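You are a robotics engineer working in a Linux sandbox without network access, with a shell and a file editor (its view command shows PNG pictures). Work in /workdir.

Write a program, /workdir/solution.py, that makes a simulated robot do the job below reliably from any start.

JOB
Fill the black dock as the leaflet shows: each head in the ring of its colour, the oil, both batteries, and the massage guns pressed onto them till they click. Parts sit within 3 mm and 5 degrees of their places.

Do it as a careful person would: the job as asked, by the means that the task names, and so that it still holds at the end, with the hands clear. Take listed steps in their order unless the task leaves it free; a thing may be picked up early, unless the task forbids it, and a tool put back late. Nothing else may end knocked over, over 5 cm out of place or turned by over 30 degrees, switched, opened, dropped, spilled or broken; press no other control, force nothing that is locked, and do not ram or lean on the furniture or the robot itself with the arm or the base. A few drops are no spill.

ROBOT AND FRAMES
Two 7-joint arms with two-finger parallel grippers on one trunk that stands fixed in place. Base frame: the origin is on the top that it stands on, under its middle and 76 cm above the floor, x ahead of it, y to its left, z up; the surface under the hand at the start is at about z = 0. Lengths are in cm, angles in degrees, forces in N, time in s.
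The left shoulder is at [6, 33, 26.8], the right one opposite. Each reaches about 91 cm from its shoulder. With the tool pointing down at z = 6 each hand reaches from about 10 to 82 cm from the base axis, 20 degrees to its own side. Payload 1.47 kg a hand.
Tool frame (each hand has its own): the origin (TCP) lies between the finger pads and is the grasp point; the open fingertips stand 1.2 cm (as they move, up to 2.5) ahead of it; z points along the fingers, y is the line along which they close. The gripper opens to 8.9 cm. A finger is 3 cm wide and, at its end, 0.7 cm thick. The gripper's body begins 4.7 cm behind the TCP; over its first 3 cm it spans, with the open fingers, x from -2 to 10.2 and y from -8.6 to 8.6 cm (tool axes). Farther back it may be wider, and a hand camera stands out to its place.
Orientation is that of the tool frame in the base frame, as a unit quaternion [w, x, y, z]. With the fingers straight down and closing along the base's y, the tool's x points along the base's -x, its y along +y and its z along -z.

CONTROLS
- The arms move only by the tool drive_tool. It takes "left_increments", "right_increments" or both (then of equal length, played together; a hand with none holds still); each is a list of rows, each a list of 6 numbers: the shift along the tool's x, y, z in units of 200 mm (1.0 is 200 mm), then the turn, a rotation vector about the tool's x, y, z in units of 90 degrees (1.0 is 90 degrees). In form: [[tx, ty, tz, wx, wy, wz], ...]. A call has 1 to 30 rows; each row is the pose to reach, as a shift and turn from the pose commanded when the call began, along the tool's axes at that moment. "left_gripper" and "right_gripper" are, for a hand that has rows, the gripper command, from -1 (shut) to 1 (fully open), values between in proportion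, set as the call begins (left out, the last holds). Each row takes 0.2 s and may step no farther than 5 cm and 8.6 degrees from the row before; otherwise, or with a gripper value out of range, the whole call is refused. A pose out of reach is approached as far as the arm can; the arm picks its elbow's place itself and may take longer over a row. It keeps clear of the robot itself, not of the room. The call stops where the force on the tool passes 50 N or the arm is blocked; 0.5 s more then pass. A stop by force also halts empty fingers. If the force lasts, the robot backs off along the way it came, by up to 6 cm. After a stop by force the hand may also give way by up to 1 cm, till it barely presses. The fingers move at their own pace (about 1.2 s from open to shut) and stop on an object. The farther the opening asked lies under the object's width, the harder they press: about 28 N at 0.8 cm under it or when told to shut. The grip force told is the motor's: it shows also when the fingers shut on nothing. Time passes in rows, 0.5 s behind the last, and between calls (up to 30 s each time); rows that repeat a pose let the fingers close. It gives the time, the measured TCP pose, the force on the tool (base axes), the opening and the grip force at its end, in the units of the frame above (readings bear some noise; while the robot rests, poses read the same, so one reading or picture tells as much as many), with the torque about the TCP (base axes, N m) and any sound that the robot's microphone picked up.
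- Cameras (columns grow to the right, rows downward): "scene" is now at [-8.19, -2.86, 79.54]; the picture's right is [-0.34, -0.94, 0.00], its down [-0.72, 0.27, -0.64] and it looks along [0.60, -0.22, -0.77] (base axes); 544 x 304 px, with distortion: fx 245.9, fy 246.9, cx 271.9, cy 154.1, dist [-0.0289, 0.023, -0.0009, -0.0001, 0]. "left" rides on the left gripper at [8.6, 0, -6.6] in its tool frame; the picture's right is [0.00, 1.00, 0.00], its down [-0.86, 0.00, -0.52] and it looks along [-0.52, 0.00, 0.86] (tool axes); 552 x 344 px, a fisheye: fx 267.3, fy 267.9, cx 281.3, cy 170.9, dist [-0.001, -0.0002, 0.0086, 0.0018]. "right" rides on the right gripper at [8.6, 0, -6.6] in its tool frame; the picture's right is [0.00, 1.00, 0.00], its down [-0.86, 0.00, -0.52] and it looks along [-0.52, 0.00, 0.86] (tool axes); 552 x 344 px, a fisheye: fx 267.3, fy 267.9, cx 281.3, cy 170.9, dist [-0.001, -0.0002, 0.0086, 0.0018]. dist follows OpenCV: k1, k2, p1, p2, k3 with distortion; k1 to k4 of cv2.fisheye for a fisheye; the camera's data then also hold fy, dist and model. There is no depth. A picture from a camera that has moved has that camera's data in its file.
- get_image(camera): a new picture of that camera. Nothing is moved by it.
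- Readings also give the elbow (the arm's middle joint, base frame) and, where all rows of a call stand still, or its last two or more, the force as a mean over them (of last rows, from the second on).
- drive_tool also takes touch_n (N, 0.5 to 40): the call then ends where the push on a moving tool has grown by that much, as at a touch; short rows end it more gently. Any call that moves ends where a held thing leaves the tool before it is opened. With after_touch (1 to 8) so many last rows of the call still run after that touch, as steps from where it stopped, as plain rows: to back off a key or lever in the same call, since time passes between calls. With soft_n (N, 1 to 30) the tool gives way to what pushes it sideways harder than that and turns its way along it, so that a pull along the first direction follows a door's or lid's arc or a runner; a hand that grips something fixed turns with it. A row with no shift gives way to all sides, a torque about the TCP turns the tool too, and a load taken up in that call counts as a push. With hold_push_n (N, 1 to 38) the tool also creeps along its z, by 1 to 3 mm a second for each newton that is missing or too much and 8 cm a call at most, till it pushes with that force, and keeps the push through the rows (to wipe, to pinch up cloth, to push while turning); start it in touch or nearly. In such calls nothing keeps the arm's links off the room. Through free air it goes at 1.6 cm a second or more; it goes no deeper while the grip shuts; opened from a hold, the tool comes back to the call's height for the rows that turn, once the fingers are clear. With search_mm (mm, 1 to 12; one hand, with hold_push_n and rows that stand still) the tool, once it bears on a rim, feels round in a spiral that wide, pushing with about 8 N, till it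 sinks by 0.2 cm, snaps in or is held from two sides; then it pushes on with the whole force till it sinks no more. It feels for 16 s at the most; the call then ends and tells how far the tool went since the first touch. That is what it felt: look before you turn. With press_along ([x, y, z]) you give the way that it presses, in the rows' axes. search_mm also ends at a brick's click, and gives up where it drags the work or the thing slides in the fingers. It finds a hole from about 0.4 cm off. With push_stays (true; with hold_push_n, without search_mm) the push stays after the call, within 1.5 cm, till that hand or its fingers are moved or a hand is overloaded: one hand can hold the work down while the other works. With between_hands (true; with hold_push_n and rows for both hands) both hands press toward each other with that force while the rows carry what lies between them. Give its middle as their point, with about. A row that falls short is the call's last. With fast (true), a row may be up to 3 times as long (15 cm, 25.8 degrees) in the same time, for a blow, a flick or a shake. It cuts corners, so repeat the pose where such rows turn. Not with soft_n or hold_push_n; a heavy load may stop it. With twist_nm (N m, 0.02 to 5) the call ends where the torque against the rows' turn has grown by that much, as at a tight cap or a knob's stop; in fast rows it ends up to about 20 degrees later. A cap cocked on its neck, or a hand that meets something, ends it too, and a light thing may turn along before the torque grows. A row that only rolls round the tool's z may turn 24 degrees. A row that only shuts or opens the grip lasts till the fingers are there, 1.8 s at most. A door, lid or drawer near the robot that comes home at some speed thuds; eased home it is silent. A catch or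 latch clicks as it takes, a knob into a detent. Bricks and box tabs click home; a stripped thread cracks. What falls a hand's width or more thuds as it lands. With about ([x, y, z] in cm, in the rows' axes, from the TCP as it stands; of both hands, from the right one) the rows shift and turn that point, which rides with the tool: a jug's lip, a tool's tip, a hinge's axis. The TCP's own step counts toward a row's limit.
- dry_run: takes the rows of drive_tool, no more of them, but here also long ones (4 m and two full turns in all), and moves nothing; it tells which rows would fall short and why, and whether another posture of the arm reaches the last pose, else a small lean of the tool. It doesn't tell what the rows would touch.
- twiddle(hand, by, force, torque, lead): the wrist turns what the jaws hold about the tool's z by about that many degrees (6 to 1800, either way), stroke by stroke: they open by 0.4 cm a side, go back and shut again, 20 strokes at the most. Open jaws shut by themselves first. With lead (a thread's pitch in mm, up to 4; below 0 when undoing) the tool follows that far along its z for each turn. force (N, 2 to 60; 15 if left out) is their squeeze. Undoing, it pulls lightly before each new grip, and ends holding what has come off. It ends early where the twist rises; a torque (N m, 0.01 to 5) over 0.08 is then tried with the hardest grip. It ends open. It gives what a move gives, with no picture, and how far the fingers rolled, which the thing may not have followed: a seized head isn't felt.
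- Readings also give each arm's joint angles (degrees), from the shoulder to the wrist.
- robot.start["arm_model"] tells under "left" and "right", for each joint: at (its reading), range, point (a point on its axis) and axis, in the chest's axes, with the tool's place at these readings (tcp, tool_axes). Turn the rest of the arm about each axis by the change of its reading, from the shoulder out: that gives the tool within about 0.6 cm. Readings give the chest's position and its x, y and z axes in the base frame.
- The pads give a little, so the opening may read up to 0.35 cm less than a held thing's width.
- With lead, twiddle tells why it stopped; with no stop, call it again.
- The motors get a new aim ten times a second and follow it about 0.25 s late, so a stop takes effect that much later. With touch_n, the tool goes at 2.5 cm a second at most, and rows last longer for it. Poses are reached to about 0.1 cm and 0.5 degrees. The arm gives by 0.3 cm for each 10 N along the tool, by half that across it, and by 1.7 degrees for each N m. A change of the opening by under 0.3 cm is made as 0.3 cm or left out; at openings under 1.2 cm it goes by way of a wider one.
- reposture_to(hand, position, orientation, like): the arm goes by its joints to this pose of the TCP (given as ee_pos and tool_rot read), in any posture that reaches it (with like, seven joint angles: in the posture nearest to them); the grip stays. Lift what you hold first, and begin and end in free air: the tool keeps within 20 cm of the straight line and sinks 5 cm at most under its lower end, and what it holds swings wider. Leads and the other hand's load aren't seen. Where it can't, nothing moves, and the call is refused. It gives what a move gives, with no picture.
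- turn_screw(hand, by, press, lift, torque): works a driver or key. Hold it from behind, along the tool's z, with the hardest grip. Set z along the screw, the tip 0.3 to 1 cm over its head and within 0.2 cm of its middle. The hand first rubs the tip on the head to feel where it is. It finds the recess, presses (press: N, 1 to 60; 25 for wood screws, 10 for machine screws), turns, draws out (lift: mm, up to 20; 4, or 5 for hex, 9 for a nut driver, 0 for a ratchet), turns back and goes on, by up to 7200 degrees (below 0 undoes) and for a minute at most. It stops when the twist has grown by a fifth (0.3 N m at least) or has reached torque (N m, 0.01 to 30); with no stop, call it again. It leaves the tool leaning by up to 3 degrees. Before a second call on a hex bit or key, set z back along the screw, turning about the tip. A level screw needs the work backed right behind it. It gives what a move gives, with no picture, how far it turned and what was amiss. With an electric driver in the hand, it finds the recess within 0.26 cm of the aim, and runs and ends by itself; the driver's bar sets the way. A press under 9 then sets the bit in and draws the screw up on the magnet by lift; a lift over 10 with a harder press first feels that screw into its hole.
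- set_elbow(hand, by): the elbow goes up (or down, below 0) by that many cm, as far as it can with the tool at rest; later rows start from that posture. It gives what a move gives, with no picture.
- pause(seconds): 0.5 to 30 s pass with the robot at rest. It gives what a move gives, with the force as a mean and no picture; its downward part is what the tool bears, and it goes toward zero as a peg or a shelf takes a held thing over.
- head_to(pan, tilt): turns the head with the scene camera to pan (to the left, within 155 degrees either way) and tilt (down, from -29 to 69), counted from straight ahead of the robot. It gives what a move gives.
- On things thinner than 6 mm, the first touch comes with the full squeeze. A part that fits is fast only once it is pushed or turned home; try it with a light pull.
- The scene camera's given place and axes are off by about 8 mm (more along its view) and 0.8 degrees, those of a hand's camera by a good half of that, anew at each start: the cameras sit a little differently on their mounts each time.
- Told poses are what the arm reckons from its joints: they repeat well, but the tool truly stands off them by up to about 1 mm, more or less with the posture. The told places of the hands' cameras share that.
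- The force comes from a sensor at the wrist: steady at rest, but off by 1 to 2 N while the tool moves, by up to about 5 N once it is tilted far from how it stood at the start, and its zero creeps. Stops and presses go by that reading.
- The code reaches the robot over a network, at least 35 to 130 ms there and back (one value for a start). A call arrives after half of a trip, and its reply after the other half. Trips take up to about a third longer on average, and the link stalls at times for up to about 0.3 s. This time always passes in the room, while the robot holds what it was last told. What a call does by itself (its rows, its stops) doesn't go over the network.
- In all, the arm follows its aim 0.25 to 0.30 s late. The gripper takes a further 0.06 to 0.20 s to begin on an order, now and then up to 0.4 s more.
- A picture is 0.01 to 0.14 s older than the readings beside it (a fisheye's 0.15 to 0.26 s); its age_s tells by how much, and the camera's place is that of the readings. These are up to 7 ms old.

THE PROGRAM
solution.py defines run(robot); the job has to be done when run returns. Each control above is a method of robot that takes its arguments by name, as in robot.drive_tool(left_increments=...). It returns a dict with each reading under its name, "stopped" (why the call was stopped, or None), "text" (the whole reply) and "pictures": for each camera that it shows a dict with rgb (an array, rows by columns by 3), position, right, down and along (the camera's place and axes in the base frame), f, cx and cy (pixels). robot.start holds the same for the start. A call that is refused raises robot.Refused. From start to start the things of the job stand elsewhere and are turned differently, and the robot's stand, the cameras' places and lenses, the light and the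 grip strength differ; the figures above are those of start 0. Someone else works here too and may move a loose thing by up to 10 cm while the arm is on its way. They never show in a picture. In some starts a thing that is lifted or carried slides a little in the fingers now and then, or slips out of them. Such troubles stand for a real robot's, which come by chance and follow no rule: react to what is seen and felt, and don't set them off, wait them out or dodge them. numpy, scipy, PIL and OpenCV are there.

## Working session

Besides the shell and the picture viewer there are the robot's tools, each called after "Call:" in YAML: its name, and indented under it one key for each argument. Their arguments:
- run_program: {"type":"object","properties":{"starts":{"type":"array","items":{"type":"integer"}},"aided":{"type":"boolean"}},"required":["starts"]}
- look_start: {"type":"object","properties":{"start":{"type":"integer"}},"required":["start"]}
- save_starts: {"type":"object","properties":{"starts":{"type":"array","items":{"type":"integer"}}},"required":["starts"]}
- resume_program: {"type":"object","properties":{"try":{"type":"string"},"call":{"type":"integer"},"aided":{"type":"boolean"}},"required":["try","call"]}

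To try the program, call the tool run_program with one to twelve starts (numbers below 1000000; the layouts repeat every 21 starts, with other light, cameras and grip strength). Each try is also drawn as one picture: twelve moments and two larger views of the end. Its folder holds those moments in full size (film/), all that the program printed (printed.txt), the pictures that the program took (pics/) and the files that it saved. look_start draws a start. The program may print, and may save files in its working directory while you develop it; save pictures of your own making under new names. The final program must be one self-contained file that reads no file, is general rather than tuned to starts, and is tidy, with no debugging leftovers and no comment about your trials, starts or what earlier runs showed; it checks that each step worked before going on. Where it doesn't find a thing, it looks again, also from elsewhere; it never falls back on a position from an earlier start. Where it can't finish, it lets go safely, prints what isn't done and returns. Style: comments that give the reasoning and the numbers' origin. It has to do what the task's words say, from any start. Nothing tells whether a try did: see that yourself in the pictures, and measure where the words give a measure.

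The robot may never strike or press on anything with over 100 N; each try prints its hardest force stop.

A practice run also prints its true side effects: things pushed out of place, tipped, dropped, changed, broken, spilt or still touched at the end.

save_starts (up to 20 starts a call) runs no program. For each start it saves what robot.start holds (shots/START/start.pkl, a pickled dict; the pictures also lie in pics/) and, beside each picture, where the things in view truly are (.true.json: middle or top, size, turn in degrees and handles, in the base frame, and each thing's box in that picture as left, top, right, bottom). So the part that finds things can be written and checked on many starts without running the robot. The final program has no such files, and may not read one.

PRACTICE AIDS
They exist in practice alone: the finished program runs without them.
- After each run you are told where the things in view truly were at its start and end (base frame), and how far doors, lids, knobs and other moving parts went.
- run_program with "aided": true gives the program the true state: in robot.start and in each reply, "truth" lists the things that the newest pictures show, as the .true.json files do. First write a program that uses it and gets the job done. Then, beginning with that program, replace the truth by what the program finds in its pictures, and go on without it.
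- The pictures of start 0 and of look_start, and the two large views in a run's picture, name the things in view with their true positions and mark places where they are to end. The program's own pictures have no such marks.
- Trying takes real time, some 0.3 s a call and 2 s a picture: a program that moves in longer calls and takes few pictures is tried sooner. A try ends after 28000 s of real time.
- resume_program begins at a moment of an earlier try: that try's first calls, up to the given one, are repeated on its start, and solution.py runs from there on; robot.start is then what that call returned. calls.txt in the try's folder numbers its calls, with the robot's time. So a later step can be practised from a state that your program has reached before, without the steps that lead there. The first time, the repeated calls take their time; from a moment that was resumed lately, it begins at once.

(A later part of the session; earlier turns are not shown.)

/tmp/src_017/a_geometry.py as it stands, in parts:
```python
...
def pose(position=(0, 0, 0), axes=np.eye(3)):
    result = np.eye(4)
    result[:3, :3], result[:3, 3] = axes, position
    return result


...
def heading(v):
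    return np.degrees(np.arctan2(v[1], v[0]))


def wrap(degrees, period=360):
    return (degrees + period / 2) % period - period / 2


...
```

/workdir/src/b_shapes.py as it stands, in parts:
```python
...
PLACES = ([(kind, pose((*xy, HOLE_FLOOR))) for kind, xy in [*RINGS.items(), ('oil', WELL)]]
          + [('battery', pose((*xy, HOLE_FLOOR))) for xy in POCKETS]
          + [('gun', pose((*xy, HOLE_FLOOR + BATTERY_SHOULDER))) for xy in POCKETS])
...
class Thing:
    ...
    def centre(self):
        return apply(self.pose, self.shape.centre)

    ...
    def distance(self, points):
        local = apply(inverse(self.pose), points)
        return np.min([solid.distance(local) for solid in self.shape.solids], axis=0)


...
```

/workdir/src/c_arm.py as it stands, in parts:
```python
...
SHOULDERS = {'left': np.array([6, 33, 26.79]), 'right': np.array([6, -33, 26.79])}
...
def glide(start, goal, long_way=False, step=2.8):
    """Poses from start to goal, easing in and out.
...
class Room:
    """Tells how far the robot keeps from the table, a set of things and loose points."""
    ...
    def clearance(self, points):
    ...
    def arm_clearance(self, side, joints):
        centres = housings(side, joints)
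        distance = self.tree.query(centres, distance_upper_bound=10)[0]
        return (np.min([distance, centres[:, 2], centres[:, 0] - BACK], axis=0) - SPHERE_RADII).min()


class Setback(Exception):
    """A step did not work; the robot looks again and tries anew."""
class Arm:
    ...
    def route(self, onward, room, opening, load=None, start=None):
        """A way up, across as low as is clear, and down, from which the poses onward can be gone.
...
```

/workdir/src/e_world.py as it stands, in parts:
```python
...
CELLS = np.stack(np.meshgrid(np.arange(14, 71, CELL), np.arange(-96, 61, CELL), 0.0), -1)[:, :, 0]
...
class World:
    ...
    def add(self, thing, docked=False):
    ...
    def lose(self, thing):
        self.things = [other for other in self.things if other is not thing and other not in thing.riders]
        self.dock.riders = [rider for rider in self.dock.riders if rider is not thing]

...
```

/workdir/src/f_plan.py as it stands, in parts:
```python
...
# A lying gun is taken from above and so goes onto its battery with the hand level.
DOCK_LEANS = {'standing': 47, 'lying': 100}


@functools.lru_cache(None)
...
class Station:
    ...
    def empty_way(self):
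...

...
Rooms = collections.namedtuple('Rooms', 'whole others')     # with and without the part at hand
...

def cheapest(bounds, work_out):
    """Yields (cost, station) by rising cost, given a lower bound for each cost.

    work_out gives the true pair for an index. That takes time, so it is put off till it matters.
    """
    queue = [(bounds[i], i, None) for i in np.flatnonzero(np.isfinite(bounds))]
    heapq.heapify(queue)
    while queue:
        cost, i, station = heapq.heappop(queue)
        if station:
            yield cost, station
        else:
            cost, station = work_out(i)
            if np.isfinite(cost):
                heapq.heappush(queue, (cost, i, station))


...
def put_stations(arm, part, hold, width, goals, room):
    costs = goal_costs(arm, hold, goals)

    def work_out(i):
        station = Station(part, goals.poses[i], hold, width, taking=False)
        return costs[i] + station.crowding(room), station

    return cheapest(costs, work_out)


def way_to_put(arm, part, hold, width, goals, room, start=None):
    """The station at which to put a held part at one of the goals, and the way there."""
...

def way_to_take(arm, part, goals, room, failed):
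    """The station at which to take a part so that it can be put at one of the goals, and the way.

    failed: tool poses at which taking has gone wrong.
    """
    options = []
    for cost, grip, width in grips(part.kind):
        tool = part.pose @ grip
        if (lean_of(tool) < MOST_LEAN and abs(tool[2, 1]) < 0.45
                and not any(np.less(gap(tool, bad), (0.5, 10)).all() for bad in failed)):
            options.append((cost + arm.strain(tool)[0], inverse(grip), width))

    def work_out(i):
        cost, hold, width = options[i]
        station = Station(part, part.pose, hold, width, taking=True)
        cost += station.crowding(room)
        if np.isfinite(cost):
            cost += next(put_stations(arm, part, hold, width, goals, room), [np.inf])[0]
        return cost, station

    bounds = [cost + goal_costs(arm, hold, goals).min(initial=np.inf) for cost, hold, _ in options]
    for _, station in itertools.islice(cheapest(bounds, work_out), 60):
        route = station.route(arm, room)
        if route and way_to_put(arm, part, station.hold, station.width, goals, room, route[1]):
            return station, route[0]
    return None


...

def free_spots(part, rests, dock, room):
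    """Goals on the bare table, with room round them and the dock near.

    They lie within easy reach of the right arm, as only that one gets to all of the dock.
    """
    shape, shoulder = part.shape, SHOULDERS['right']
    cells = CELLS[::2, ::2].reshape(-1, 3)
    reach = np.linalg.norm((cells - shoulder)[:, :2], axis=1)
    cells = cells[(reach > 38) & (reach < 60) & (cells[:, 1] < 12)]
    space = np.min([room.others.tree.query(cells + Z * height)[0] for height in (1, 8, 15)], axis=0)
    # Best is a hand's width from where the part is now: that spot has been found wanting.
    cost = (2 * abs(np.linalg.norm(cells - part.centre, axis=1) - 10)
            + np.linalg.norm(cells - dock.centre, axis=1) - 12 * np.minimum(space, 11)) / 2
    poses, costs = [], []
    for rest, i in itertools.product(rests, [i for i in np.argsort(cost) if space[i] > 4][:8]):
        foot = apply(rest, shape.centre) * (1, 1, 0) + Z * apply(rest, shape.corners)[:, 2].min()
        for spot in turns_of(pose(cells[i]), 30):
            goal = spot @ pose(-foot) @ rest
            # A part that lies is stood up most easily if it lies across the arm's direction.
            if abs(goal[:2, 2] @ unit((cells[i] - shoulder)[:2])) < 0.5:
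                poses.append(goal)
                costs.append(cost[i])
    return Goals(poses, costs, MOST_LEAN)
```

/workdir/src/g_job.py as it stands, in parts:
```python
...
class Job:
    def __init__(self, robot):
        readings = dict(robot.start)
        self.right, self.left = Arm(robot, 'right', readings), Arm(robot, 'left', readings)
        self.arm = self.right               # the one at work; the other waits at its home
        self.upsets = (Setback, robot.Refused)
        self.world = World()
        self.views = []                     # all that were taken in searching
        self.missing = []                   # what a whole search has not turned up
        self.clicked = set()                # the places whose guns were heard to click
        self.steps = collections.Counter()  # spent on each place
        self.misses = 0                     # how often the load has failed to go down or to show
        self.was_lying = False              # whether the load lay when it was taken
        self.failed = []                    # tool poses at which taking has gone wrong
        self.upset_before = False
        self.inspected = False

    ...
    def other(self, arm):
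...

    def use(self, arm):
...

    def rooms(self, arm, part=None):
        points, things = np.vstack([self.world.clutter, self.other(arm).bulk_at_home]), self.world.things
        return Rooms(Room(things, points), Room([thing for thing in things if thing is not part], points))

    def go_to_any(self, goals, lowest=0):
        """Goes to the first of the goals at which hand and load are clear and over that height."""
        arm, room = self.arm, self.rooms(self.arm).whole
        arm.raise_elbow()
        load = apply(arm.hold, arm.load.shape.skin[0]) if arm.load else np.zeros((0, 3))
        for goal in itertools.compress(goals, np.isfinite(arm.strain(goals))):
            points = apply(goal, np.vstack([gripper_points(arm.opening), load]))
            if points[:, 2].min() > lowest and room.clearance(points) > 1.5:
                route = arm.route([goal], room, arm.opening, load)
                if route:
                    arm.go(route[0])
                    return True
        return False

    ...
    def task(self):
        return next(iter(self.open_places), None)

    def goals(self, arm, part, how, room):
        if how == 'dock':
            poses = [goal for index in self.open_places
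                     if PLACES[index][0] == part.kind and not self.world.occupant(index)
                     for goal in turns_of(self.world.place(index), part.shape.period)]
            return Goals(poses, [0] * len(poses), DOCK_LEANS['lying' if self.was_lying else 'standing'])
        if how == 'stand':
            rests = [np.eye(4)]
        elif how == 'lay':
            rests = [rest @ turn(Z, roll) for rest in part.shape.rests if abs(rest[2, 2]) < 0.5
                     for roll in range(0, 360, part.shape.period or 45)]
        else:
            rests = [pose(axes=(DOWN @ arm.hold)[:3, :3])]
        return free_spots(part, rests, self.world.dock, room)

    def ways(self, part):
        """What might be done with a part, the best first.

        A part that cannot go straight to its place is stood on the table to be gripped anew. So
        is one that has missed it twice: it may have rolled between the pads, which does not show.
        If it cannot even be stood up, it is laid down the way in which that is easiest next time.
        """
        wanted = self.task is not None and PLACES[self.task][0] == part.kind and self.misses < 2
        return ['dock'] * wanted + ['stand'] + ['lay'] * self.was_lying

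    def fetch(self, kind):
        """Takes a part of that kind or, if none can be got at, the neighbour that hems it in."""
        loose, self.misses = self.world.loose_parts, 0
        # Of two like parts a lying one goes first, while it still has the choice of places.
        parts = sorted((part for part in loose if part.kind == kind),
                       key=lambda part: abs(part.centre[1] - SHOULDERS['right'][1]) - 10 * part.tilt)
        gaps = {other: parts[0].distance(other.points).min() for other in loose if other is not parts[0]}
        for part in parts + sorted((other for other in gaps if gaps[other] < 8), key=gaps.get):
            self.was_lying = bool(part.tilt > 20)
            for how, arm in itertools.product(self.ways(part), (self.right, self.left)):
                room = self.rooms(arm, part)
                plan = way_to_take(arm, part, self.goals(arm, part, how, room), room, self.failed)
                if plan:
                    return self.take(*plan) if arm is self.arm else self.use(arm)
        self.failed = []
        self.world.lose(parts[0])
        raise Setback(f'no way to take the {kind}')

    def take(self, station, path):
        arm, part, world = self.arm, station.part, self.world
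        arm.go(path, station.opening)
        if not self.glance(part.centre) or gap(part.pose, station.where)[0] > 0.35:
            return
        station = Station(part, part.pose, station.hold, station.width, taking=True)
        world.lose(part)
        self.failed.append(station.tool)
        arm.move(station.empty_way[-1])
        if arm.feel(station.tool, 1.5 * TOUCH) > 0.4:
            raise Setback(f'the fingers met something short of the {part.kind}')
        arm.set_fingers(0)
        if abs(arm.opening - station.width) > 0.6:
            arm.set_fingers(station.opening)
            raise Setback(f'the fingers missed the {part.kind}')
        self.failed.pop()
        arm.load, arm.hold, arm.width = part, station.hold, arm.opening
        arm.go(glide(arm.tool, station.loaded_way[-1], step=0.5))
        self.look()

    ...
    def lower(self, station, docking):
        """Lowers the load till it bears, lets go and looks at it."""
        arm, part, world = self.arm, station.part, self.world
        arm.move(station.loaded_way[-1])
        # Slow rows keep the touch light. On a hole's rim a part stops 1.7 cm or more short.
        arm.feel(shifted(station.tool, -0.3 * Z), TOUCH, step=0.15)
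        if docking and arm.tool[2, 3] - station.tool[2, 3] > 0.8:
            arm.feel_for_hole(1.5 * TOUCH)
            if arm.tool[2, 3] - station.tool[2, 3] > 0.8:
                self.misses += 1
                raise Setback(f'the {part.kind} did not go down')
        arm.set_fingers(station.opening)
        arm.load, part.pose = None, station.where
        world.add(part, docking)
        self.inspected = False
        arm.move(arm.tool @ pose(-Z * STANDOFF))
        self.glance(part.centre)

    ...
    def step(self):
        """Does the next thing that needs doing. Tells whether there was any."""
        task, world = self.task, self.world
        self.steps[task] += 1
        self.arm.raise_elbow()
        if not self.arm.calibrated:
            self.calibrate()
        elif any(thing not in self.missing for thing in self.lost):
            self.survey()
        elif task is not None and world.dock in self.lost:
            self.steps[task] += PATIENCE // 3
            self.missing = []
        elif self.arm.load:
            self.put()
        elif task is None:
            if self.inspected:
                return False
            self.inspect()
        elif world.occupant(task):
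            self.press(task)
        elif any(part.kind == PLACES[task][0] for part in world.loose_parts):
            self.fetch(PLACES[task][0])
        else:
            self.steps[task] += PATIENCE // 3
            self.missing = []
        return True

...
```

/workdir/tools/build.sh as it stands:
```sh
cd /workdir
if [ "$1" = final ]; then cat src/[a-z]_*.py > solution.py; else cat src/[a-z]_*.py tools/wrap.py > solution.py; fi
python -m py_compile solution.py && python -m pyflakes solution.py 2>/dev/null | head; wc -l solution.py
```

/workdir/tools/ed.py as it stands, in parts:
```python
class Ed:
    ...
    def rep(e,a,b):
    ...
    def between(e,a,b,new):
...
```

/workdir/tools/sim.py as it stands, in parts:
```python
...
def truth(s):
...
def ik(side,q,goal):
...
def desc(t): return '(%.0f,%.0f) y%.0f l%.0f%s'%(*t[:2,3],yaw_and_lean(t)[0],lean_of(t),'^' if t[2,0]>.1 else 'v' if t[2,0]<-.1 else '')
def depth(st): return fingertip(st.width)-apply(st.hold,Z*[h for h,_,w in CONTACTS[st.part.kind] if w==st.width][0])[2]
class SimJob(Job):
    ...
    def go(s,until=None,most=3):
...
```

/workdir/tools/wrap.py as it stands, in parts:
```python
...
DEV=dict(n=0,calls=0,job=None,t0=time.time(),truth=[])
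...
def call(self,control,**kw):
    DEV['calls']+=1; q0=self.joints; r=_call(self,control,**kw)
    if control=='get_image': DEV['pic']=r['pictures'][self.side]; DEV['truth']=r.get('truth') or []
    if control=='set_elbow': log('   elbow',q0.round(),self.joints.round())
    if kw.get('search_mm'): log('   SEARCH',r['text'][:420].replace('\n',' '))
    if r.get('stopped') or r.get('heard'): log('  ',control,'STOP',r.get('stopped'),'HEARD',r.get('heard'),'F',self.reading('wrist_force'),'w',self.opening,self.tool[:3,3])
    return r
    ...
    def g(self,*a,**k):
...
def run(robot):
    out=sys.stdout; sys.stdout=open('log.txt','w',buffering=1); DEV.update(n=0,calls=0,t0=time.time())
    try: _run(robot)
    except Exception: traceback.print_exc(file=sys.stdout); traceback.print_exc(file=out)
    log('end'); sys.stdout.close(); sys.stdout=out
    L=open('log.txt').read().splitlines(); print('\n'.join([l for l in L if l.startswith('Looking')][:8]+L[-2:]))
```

```bash
cd /workdir; export OMP_NUM_THREADS=1; cat > /tmp/e.py <<'EOF'
exec(open('/workdir/tools/ed.py').read())
e=Ed('f_plan.py')
e.rep('''def way_to_take(arm, part, goals, room, failed):''','''def way_to_take(arm, part, goals, room, failed, most_cost):''')
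e.rep('''    return cheapest(costs, work_out)
''','''    return cheapest(costs, work_out, np.inf)
''').rep("def cheapest(bounds, work_out):","def cheapest(bounds, work_out, most_cost):").rep("for i in np.flatnonzero(np.isfinite(bounds))]","for i, bound in enumerate(bounds) if bound < most_cost]").rep("queue = [(bounds[i], i, None)","queue = [(bound, i, None)").rep('''            if np.isfinite(cost):
                heapq''','''            if cost < most_cost:
                heapq''').rep("cheapest(bounds, work_out), 60)","cheapest(bounds, work_out, most_cost), 60)").rep('''        if np.isfinite(cost):
            cost += next''','''        if cost < most_cost:
            cost += next''')
e.rep('''    cost = (2 * abs(np.linalg.norm(cells - part.centre, axis=1) - 10)
            + np.linalg.norm(cells - dock.centre, axis=1) - 12 * np.minimum(space, 11)) / 2
''','''    cost = (np.interp(np.linalg.norm(cells - part.centre, axis=1), (6, 10, 110), (60, 0, 50))
            + np.linalg.norm(cells - dock.centre, axis=1) / 2 + 6 * np.maximum(11 - space, 0))
''').rep('''DOCK_LEANS = {'standing': 47, 'lying': 100}
''','''DOCK_LEANS = {'standing': 47, 'lying': 100}
EASY = 140          # a plan that costs more has a shallow grip, a narrow gap or a steep lean
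''')
e=Ed('g_job.py')
e.between('''    def fetch(self, kind):''','''    def take(self''','''    def plan_for(self, part, most_cost, without=None):
        """The arm, station and way by which to take a part, if need be as though another were gone."""
        self.was_lying = bool(part.tilt > 20)
        for how, arm in itertools.product(self.ways(part), (self.right, self.left)):
            if how == 'dock' or most_cost > EASY or part not in self.set_down:
                room = self.rooms(arm, part, without)
                plan = way_to_take(arm, part, self.goals(arm, part, how, room), room, self.failed, most_cost)
                if plan:
                    return arm, *plan
        return None

    def fetch(self, kind):
        """Takes a part of that kind, or first the neighbour that hems it in. Easy ways go first."""
        loose, self.misses = self.world.loose_parts, 0
        # Of two like parts a lying one goes first, while it still has the choice of places.
        parts = sorted((part for part in loose if part.kind == kind),
                       key=lambda part: abs(part.centre[1] - SHOULDERS['right'][1]) - 10 * part.tilt)
        gaps = {other: parts[0].distance(other.points).min() for other in loose if other is not parts[0]}
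        neighbours = sorted((other for other in gaps if gaps[other] < 8), key=gaps.get)
        in_the_way = (other for other in neighbours if self.plan_for(parts[0], EASY, without=other))
        for candidates, most_cost in ((parts[:1], EASY), (in_the_way, EASY), (parts + neighbours, np.inf)):
            for part in candidates:
                plan = self.plan_for(part, most_cost)
                if plan:
                    return self.take(*plan[1:]) if plan[0] is self.arm else self.use(plan[0])
        self.failed = []
        self.world.lose(parts[0])
        raise Setback(f'no way to take the {kind}')

''')
e.between('''    def rooms(self''','''    def go_to_any''','''    def rooms(self, arm, part=None, without=None):
        points = np.vstack([self.world.clutter, self.other(arm).bulk_at_home])
        things = [thing for thing in self.world.things if thing is not without]
        return Rooms(Room(things, points), Room([thing for thing in things if thing is not part], points))

''')
e.rep('''        self.failed = []                    # tool''','''        self.set_down = set()               # the parts that have been put somewhere before
        self.failed = []                    # tool''')
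e.rep('''        world.add(part, docking)
''','''        world.add(part, docking)
        self.set_down.add(part)
''')
EOF
python /tmp/e.py; sh tools/build.sh; (timeout 560 python tools/sim.py 9 1 3 4 5 7 2 0 > /tmp/h1.txt 2>&1) & (timeout 560 python tools/sim.py 14 18 19 20 6 13 16 8 10 > /tmp/h2.txt 2>&1); wait; cat /tmp/h1.txt /tmp/h2.txt | cut -c1-130 | uniq
```

```text
1969 solution.py
9 61s undone [2]
    cus1.2 wed2.6 gun2.6 bal1.9 gun2.6 gun2.6 gun2.6 gun2.6 gun2.6 gun2.6 gun2.6 gun2.6 gun2.6 gun2.6 gun2.6 gun2.6 gun2.6 bul1.2 
    gun d2.6 r (58,8) y-90 l0 c1.0 -> stand(54,0) y-150 l0 c1.6 q[13. -8. 56.]
    ball d1.9 r (67,-0) y180 l15^ c1.3 -> stand(46,-40) y150 l15^ c1.6 q[-17. -20.  19.]
    gun d2.6 r (54,0) y-150 l0 c1.6 -> stand(54,0) y-150 l0 c1.6 q[ 4. -2. 55.]
    flat d1.2 r (66,15) y-150 l30^ c1.2 -> DOCK(59,-27) y-125 l30^ c0.6 q[40. 32. 24.]
1 69s undone []
    gun2.6 cus1.9 wed2.6 for1.9 bul1.2 fla1.2 bal1.9 oil2.6 bat1.2 bat1.2 gun2.6 gun2.6
    gun d2.6 r (58,-52) y92 l0 c1.6 -> stand(46,-44) y150 l0 c1.6 q[ 5.  0. 44.]
    flat d1.2 r (63,18) y-145 l30^ c1.2 -> DOCK(60,-22) y156 l30^ c0.6 q[ -8. -51.  21.]
3 48s undone []
    cus1.2 wed2.6 gun2.6 for2.6 for1.9 bul1.2 fla1.2 bal1.9 oil2.6 bat1.2 bat2.6 bat0.7 gun2.6 gun2.6
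    gun d2.6 r (57,7) y-88 l0 c1.1 -> stand(46,-28) y180 l0 c1.6 q[-10.  -1.  44.]
    fork d2.6 l (64,5) y118 l15^ c1.3 -> stand(46,-20) y120 l15^ c1.6 q[11. -8. 36.]
    flat d1.2 r (65,14) y-148 l30^ c1.1 -> DOCK(69,-22) y166 l30^ c0.6 q[ -7. -35.  16.]
    battery d2.6 r (57,17) y-88 l15^ c1.4 -> stand(46,-12) y180 l15^ c1.5 q[-24. -15.  20.]
4 50s undone []
    cus0.8 wed2.6 gun2.6 for1.9 bul1.2 fla1.2 bal1.9 oil2.6 bat1.2 bat1.2 gun2.6 gun2.6
    gun d2.6 r (58,8) y-90 l0 c1.2 -> stand(46,0) y-150 l0 c1.6 q[-1.  0. 50.]
    flat d1.2 r (66,15) y-150 l30^ c1.2 -> DOCK(55,-26) y-121 l30^ c0.6 q[59. 30. 22.]
    gun d2.6 r (46,0) y-150 l15v c0.3 -> DOCK(63,-13) y-91 l15v c1.4 q[  5. -16.  77.]
5 45s undone []
    cus1.2 wed2.6 gun2.6 for1.9 bul1.2 fla0.7 bal1.9 oil2.6 bat1.2 bat1.2 gun2.6 gun2.6
    gun d2.6 r (57,-1) y175 l0 c1.6 -> stand(18,8) y-120 l0 c1.6 q[33.  0. 44.]
    fork d1.9 r (66,2) y170 l15^ c0.2 -> DOCK(60,-34) y175 l15^ c0.9 q[ 8. -7. 25.]
7 72s undone []
    cus1.2 wed2.6 gun2.6 for0.8 bul1.2 fla1.2 bal1.9 oil2.6 bat1.2 bat1.2 gun2.6 gun2.6
    gun d2.6 r (58,8) y-90 l0 c1.6 -> stand(50,4) y-150 l0 c1.6 q[17. -9. 55.]
    fork d0.8 l (67,12) y-81 l45v c1.2 -> DOCK(56,-27) y-0 l45v c0.9 q[ -2. -51.  48.]
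    flat d1.2 r (66,15) y-150 l30^ c1.2 -> DOCK(63,-19) y165 l30^ c0.6 q[-14. -41.  15.]
2 37s undone []
    cus1.9 wed2.6 for1.9 bul1.2 fla1.2 bal1.9 oil2.6 bat1.2 bat1.2 gun1.2 gun0.8 gun2.6
    flat d1.2 r (64,16) y-148 l30^ c1.2 -> DOCK(66,-21) y161 l30^ c0.6 q[-16. -34.  17.]
    ball d1.9 r (65,0) y-178 l0 c0.4 -> DOCK(66,-28) y-169 l0 c0.9 q[ 1. -1. 54.]
    gun d1.2 r (54,2) y-176 l14^ c0.3 -> lay(45,-42) y-120 l15^ c0.9 q[-11.  28.  34.]
    gun d0.8 r (46,-42) y60 l45^ c1.4 -> DOCK(54,-11) y-94 l45v c0.6 q[ 34. -49. 104.]
0 42s undone []
    cus1.9 wed2.6 gun1.9 for1.9 bul1.2 fla1.2 bal1.9 oil2.6 bat1.2 bat1.2 gun2.6 gun2.6
    gun d1.9 r (53,3) y-86 l0 c1.0 -> stand(42,0) y-150 l0 c1.6 q[17. -5. 49.]
14 30s undone []
    cus1.9 wed2.6 for1.9 bul1.2 fla1.2 bal1.9 oil2.6 bat1.2 bat1.2 gun0.5 gun1.2 gun2.6
    gun d0.5 r (59,4) y-119 l12^ c0.1 -> lay(40,10) y-60 l15^ c1.6 q[37. -4. 39.]
    gun d1.2 r (41,9) y-60 l30^ c0.7 -> DOCK(52,-12) y-94 l60v c0.6 q[ -9. -33. 103.]
18 61s undone []
    cus1.9 wed2.6 for1.9 bul1.2 fla1.2 bal1.9 oil2.6 bat1.2 bat1.2 gun2.6 gun2.6
    flat d1.2 l (65,16) y92 l30^ c1.3 -> DOCK(57,-27) y115 l30^ c0.6 q[-1. 17. 31.]
    battery d1.2 r (57,17) y-88 l15^ c0.3 -> DOCK(51,-14) y175 l15^ c0.9 q[-11. -14.  25.]
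19 43s undone []
    cus1.2 wed2.6 gun2.6 for1.9 bul1.2 fla1.2 bal1.9 oil2.6 bat1.2 bat1.2 gun2.6 gun2.6
    gun d2.6 r (57,3) y-92 l0 c1.1 -> stand(46,-4) y-150 l0 c1.6 q[19. -6. 48.]
20 60s undone []
    cus1.2 wed2.6 for1.9 bul1.2 fla1.2 bal1.9 oil2.6 bat1.2 bat2.6 bat1.2 gun2.6 gun2.6
    flat d1.2 l (66,17) y180 l15^ c1.1 -> DOCK(53,-22) y144 l15^ c0.9 q[ 22. -27.  48.]
    battery d2.6 l (58,19) y-90 l0 c1.1 -> stand(46,0) y150 l0 c1.6 q[ 34. -19.  45.]
6 52s undone []
    cus1.2 wed2.6 for1.9 bul1.2 fla1.2 bal1.9 oil2.6 bat1.2 bat1.2 gun0.8 gun2.6
    flat d1.2 r (63,17) y-142 l30^ c1.2 -> DOCK(63,-20) y150 l30^ c0.6 q[-19. -38.  24.]
    gun d0.8 r (54,5) y-30 l32^ c0.1 -> DOCK(50,-11) y-90 l60v c0.6 q[ -8. -35. 100.]
13 34s undone []
    cus1.9 wed2.6 for1.9 bul1.2 fla1.2 bal1.9 oil2.6 bat1.2 bat1.2 gun0.8 gun2.6
    gun d0.8 r (51,-1) y-26 l47^ c0.2 -> DOCK(51,-16) y-94 l45v c0.6 q[-19. -25.  84.]
16 41s undone []
    cus1.9 wed2.6 for1.9 bul1.2 fla1.2 bal1.9 oil2.6 bat1.2 bat2.6 bat1.2 gun0.7 gun1.2 gun2.6
    flat d1.2 r (66,17) y-149 l30^ c1.2 -> DOCK(69,-19) y155 l30^ c0.6 q[-21. -25.  23.]
    battery d2.6 l (57,21) y177 l0 c0.9 -> stand(46,4) y150 l0 c1.6 q[ 23. -10.  42.]
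    gun d0.7 r (55,7) y160 l2 c0.5 -> lay(44,-3) y150 l0 c1.6 q[-0.  0. 41.]
    gun d1.2 r (44,-4) y-30 l30^ c0.7 -> DOCK(55,-12) y-85 l60v c0.6 q[ -7. -40.  98.]
8 75s undone []
    cus1.2 wed2.6 for1.9 bul1.2 fla1.2 bal1.9 oil2.6 bat1.2 bat1.2 gun2.6 gun2.6
    flat d1.2 l (66,16) y94 l30^ c1.3 -> DOCK(56,-28) y132 l30^ c0.6 q[-10.  11.  29.]
    battery d1.2 r (57,16) y-86 l15^ c0.3 -> DOCK(46,-18) y-168 l15^ c0.9 q[-5. -8. 20.]
10 49s undone []
    cus1.2 wed2.6 for1.9 bul1.2 fla0.7 bal1.9 oil2.6 bat1.2 bat1.2 gun2.6 gun2.6
    flat d0.7 l (65,17) y172 l15^ c1.2 -> DOCK(54,-25) y132 l15^ c0.9 q[ 22. -23.  54.]
    battery d1.2 r (57,18) y-83 l15^ c0.3 -> DOCK(47,-12) y177 l15^ c0.9 q[ -9. -18.  25.]
```

```bash
cd /workdir; export OMP_NUM_THREADS=1; cat > /tmp/t.py <<'EOF'
__name__='x'
exec(open('/workdir/tools/sim.py').read())
T=truth(9); print([(t.kind,t.centre.round().tolist(),round(heading(t.pose[:3,0]))) for t in T if t.kind in('fork','gun','leaflet','dock','tray','flat','ball')])
j=SimJob(T); j.go(0); j.go(1); part=[t for t in T if t.kind=='fork'][0]; gun=[t for t in T if t.kind=='gun' and t.centre[1]>0][0]
_c=cheapest
for a in (j.right,j.left):
  room=j.rooms(a,part,gun); g=j.goals(a,part,'stand',room); print(a.side,len(g.poses),sorted({tuple(p[:2,3].round()) for p in g.poses}))
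  def cheapest(b,w,m):
    top=m==999
    for k,(c,st) in enumerate(_c(b,w,m)):
        if top and k<4:
            r=st.route(a,room); on=st.empty_way[::-1]+st.loaded_way; Q=ik(a.side,a.joints,glide(a.tool,on[0])+on)
            print(k,'%.0f'%c,'d%.1f'%depth(st),desc(st.tool),'c%.2f'%st.clearance(room.others),bool(r), r and bool(way_to_put(a,part,st.hold,st.width,g,room,r[1])),Q and (Q[-1].round(),round(min(room.whole.arm_clearance(a.side,q) for q in Q),1)))
        yield c,st
  print(bool(way_to_take(a,part,g,room,[],999)))
EOF
python /tmp/t.py | cut -c1-400; grep "take . \(fork\|gun\)\|lower . \(fork\|gun\)\|found leaflet" runs/016_start9/log.txt | cut -c1-150
```

```text
[('dock', [60.0, -20.0, 1.0], -5), ('ball', [67.0, -0.0, 4.0], 90), ('flat', [67.0, 16.0, 3.0], 90), ('fork', [64.0, 6.0, 4.0], -129), ('gun', [58.0, -50.0, 6.0], 180), ('gun', [58.0, 8.0, 6.0], 0), ('leaflet', [30.0, -9.0, 13.0], 81)]
right 96 [(np.float64(46.0), np.float64(-44.0)), (np.float64(46.0), np.float64(-40.0)), (np.float64(46.0), np.float64(-36.0)), (np.float64(50.0), np.float64(0.0)), (np.float64(50.0), np.float64(4.0)), (np.float64(54.0), np.float64(-4.0)), (np.float64(54.0), np.float64(0.0)), (np.float64(58.0), np.float64(-4.0))]
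0 55 d2.6 (64,6) y141 l15^ c1.60 True True (array([ 38.,  53.,   1.,  61., -17.,  64.,  85.]), np.float64(6.3))
True
left 96 [(np.float64(46.0), np.float64(-44.0)), (np.float64(46.0), np.float64(-40.0)), (np.float64(46.0), np.float64(-36.0)), (np.float64(50.0), np.float64(0.0)), (np.float64(50.0), np.float64(4.0)), (np.float64(54.0), np.float64(-4.0)), (np.float64(54.0), np.float64(0.0)), (np.float64(58.0), np.float64(-4.0))]
0 25 d2.6 (64,6) y141 l0 c1.60 False None (array([ 13.,  41.,  16.,  81., -12.,  59.,  -8.]), np.float64(9.0))
1 35 d1.9 (64,6) y141 l0 c1.60 False None (array([ 13.,  41.,  16.,  81., -12.,  60.,  -8.]), np.float64(9.0))
2 40 d2.6 (64,6) y141 l15^ c1.60 True True (array([ 12.,  32.,  14., 101.,  -6.,  33., -12.]), np.float64(8.9))
True
      found leaflet 0.92 [29.91 -8.98 13.25] yaw 81 tilt 0 err[ 1.61  0.02 -0.05] y0 t0/0 
[c83 t207 r231] take r gun [57.9  8.1 10.1] y90 l0 c1.89 q[ 14.  21.  -2. 103.   1.  56. 108.]
[c95 t231 r252] lower r gun [29.9 24.4  9.7] y120 l0 c2.69 SPOT q[ 56.  36.  15.  84. -10.  62. 134.]
[c101 t243 r264] take r fork [63.7  6.5  7.2] y142 l15 c2.41 q[ 56.  34.  15.  81.  -9.  66. 132.]
[c113 t267 r285] lower r fork [ 52.7 -20.    7.8] y85 l15 c0.87 q[ 26.  16.  -6. 116. -14.  56. 124.]
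[c229 t510 r524] take r gun [ 57.9 -50.1  10.1] y-90 l0 c3.00 q[ -13.    8.   39.  130.  -21.   34. -133.]
[c242 t540 r550] lower r gun [ 68.3 -14.4  15.9] y85 l0 c1.40 q[ 17.  39.  -1.  67.   0.  75. 112.]
[c267 t593 r611] take r gun [29.9 24.3  9.7] y-60 l0 c2.62 q[  11.   38.   10.   65.   -7.   78. -155.]
[c279 t619 r638] lower r gun [ 53.3 -12.8  15.9] y-95 l0 c1.40 q[ 23.  10.  -0. 110.   0.  61. -61.]
```

```bash
cd /workdir; export OMP_NUM_THREADS=1; cat > /tmp/e.py <<'EOF'
exec(open('/workdir/tools/ed.py').read())
e=Ed('f_plan.py')
e.between('def free_spots','    poses, costs = [], []','''def free_spots(part, rests, dock, room, wanted):
    """Goals on the bare table, with room round them and the dock near, but off the wanted parts.

    They lie within easy reach of the right arm, as only that one gets to all of the dock.
    """
    shape, shoulder = part.shape, SHOULDERS['right']
    cells = CELLS[::2, ::2].reshape(-1, 3)
    reach = np.linalg.norm((cells - shoulder)[:, :2], axis=1)
    cells = cells[(reach > 38) & (reach < 60) & (cells[:, 0] > 30) & (cells[:, 1] < 16)]
    space = np.min([room.others.tree.query(cells + Z * height)[0] for height in (1, 8, 15)], axis=0)
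    to_part, to_dock, *to_wanted = (np.linalg.norm((cells - thing.centre)[:, :2], axis=1)
                                    for thing in [part, dock] + wanted)
    # The spot where the part is now has been found wanting.
    cost = (np.interp(to_part, (4, 8, 108), (60, 0, 50)) + to_dock / 2 + 6 * np.maximum(11 - space, 0)
            + sum(15 * np.maximum(19 - distance, 0) for distance in to_wanted))
''')
e=Ed('g_job.py')
e.rep('''        return free_spots(part, rests, self.world.dock, room)
''','''        wanted = [other for other in self.world.loose_parts if other.kind == self.wanted != part.kind]
        return free_spots(part, rests, self.world.dock, room, wanted)
''').rep('''        return next(iter(self.open_places), None)
''','''        return next(iter(self.open_places), None)

    @property
    def wanted(self):
        """The kind of part that the task needs."""
        return next((PLACES[index][0] for index in self.open_places), None)
''').rep('''        wanted = self.task is not None and PLACES[self.task][0] == part.kind and self.misses < 2
        return ['dock'] * wanted + ['stand'] + ['lay'] * self.was_lying
''','''        return ['dock'] * (part.kind == self.wanted and self.misses < 2) + ['stand'] + ['lay'] * self.was_lying
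''').rep('''        elif any(part.kind == PLACES[task][0] for part in world.loose_parts):
            self.fetch(PLACES[task][0])
''','''        elif any(part.kind == self.wanted for part in world.loose_parts):
            self.fetch(self.wanted)
''')
EOF
python /tmp/e.py; sh tools/build.sh; (timeout 560 python tools/sim.py 9 5 11 > /tmp/h1.txt 2>&1) & (timeout 560 python tools/sim.py 12 15 17 7 > /tmp/h2.txt 2>&1); wait; cat /tmp/h1.txt /tmp/h2.txt | cut -c1-130 | uniq
```

```text
1976 solution.py
9 48s undone []
    cus1.2 wed2.6 gun2.6 for1.9 bul1.2 fla1.2 bal1.9 oil2.6 bat1.2 bat1.2 gun2.6 gun2.6
    gun d2.6 r (58,8) y-90 l0 c1.0 -> stand(46,-40) y180 l0 c1.6 q[ 0.  0. 44.]
    flat d1.2 r (66,15) y-150 l30^ c1.2 -> DOCK(59,-27) y-125 l30^ c0.6 q[56. 13. 20.]
5 40s undone []
    cus1.2 wed2.6 gun2.6 for1.9 bul1.2 fla0.7 bal1.9 oil2.6 bat1.2 bat1.2 gun2.6 gun2.6
    gun d2.6 r (57,-1) y175 l0 c1.6 -> stand(38,12) y-90 l0 c1.1 q[ 29. -14.  53.]
    fork d1.9 r (66,2) y170 l15^ c0.2 -> DOCK(60,-34) y175 l15^ c0.9 q[-8.  2. 25.]
11 94s undone []
    cus1.2 wed2.6 for1.9 bul1.2 fla1.2 bal1.9 oil2.6 bat1.2 bat1.2 gun2.6 gun2.6
    cushion d1.2 r (66,-49) y-152 l15^ c0.5 -> DOCK(49,-18) y-167 l15^ c0.9 q[17. -5. 21.]
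    flat d1.2 l (65,14) y-178 l15^ c1.1 -> DOCK(57,-13) y133 l15^ c0.9 q[ 27. -25.  41.]
    battery d1.2 r (57,16) y-88 l15^ c0.3 -> DOCK(49,-26) y178 l15^ c0.9 q[-11. -10.  20.]
12 41s undone []
    cus1.2 wed2.6 for1.9 bul1.2 fla1.2 bal1.9 oil2.6 bat1.2 bat1.2 gun2.6 gun2.6
    cushion d1.2 r (65,-52) y-163 l15^ c0.4 -> DOCK(63,-18) y-172 l15^ c0.9 q[ 2. -5. 29.]
    battery d1.2 r (57,14) y-92 l15^ c0.3 -> DOCK(54,-33) y-97 l15^ c0.9 q[ 4. 21. 44.]
15 37s undone []
    cus1.9 wed2.6 gun1.9 for1.9 bul1.2 fla1.2 bal1.9 oil2.6 bat1.2 bat2.6 bat1.2 gun2.6 gun2.6
    gun d1.9 r (57,10) y-94 l0 c1.1 -> stand(46,-44) y150 l0 c1.6 q[-3. -0. 45.]
    flat d1.2 r (66,16) y-154 l30^ c1.2 -> DOCK(61,-20) y153 l30^ c0.6 q[-23. -39.  21.]
    battery d2.6 r (58,20) y-94 l30^ c1.2 -> stand(46,8) y-90 l30^ c1.4 q[32. 30. 19.]
17 34s undone []
    cus1.2 wed2.6 for1.9 bul1.2 fla1.2 bal1.9 oil2.6 bat1.2 bat1.2 gun2.6 gun2.6
    battery d1.2 r (58,14) y-89 l15^ c0.3 -> DOCK(54,-34) y95 l15^ c0.9 q[-11. -18.  44.]
7 60s undone []
    cus1.2 wed2.6 gun2.6 for0.8 bul1.2 fla1.2 bal1.9 oil2.6 bat1.2 bat1.2 gun2.6 gun2.6
    gun d2.6 r (58,8) y-90 l0 c1.6 -> stand(50,4) y-150 l0 c1.6 q[17. -9. 55.]
    fork d0.8 l (67,12) y-81 l45v c1.2 -> DOCK(56,-27) y-0 l45v c0.9 q[ -2. -51.  48.]
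    flat d1.2 r (66,15) y-150 l30^ c1.2 -> DOCK(63,-19) y165 l30^ c0.6 q[-14. -41.  15.]
```

```bash
cd /workdir; python - <<'EOF'
s=open('/workdir/tools/wrap.py').read()
s=s.replace("    DEV['calls']+=1; q0","    if DEV['calls']>800: raise SystemError('dev cutoff')\n    DEV['calls']+=1; q0")
s=s.replace("[:8]+L[-2:]","[:3]+L[-2:]").replace("l for l in L if l.startswith('Looking')","l[:130] for l in L if l.startswith('Looking')").replace("; traceback.print_exc(file=out)","")
open('/workdir/tools/wrap.py','w').write(s)
EOF
sh tools/build.sh
```

```text
1977 solution.py
```

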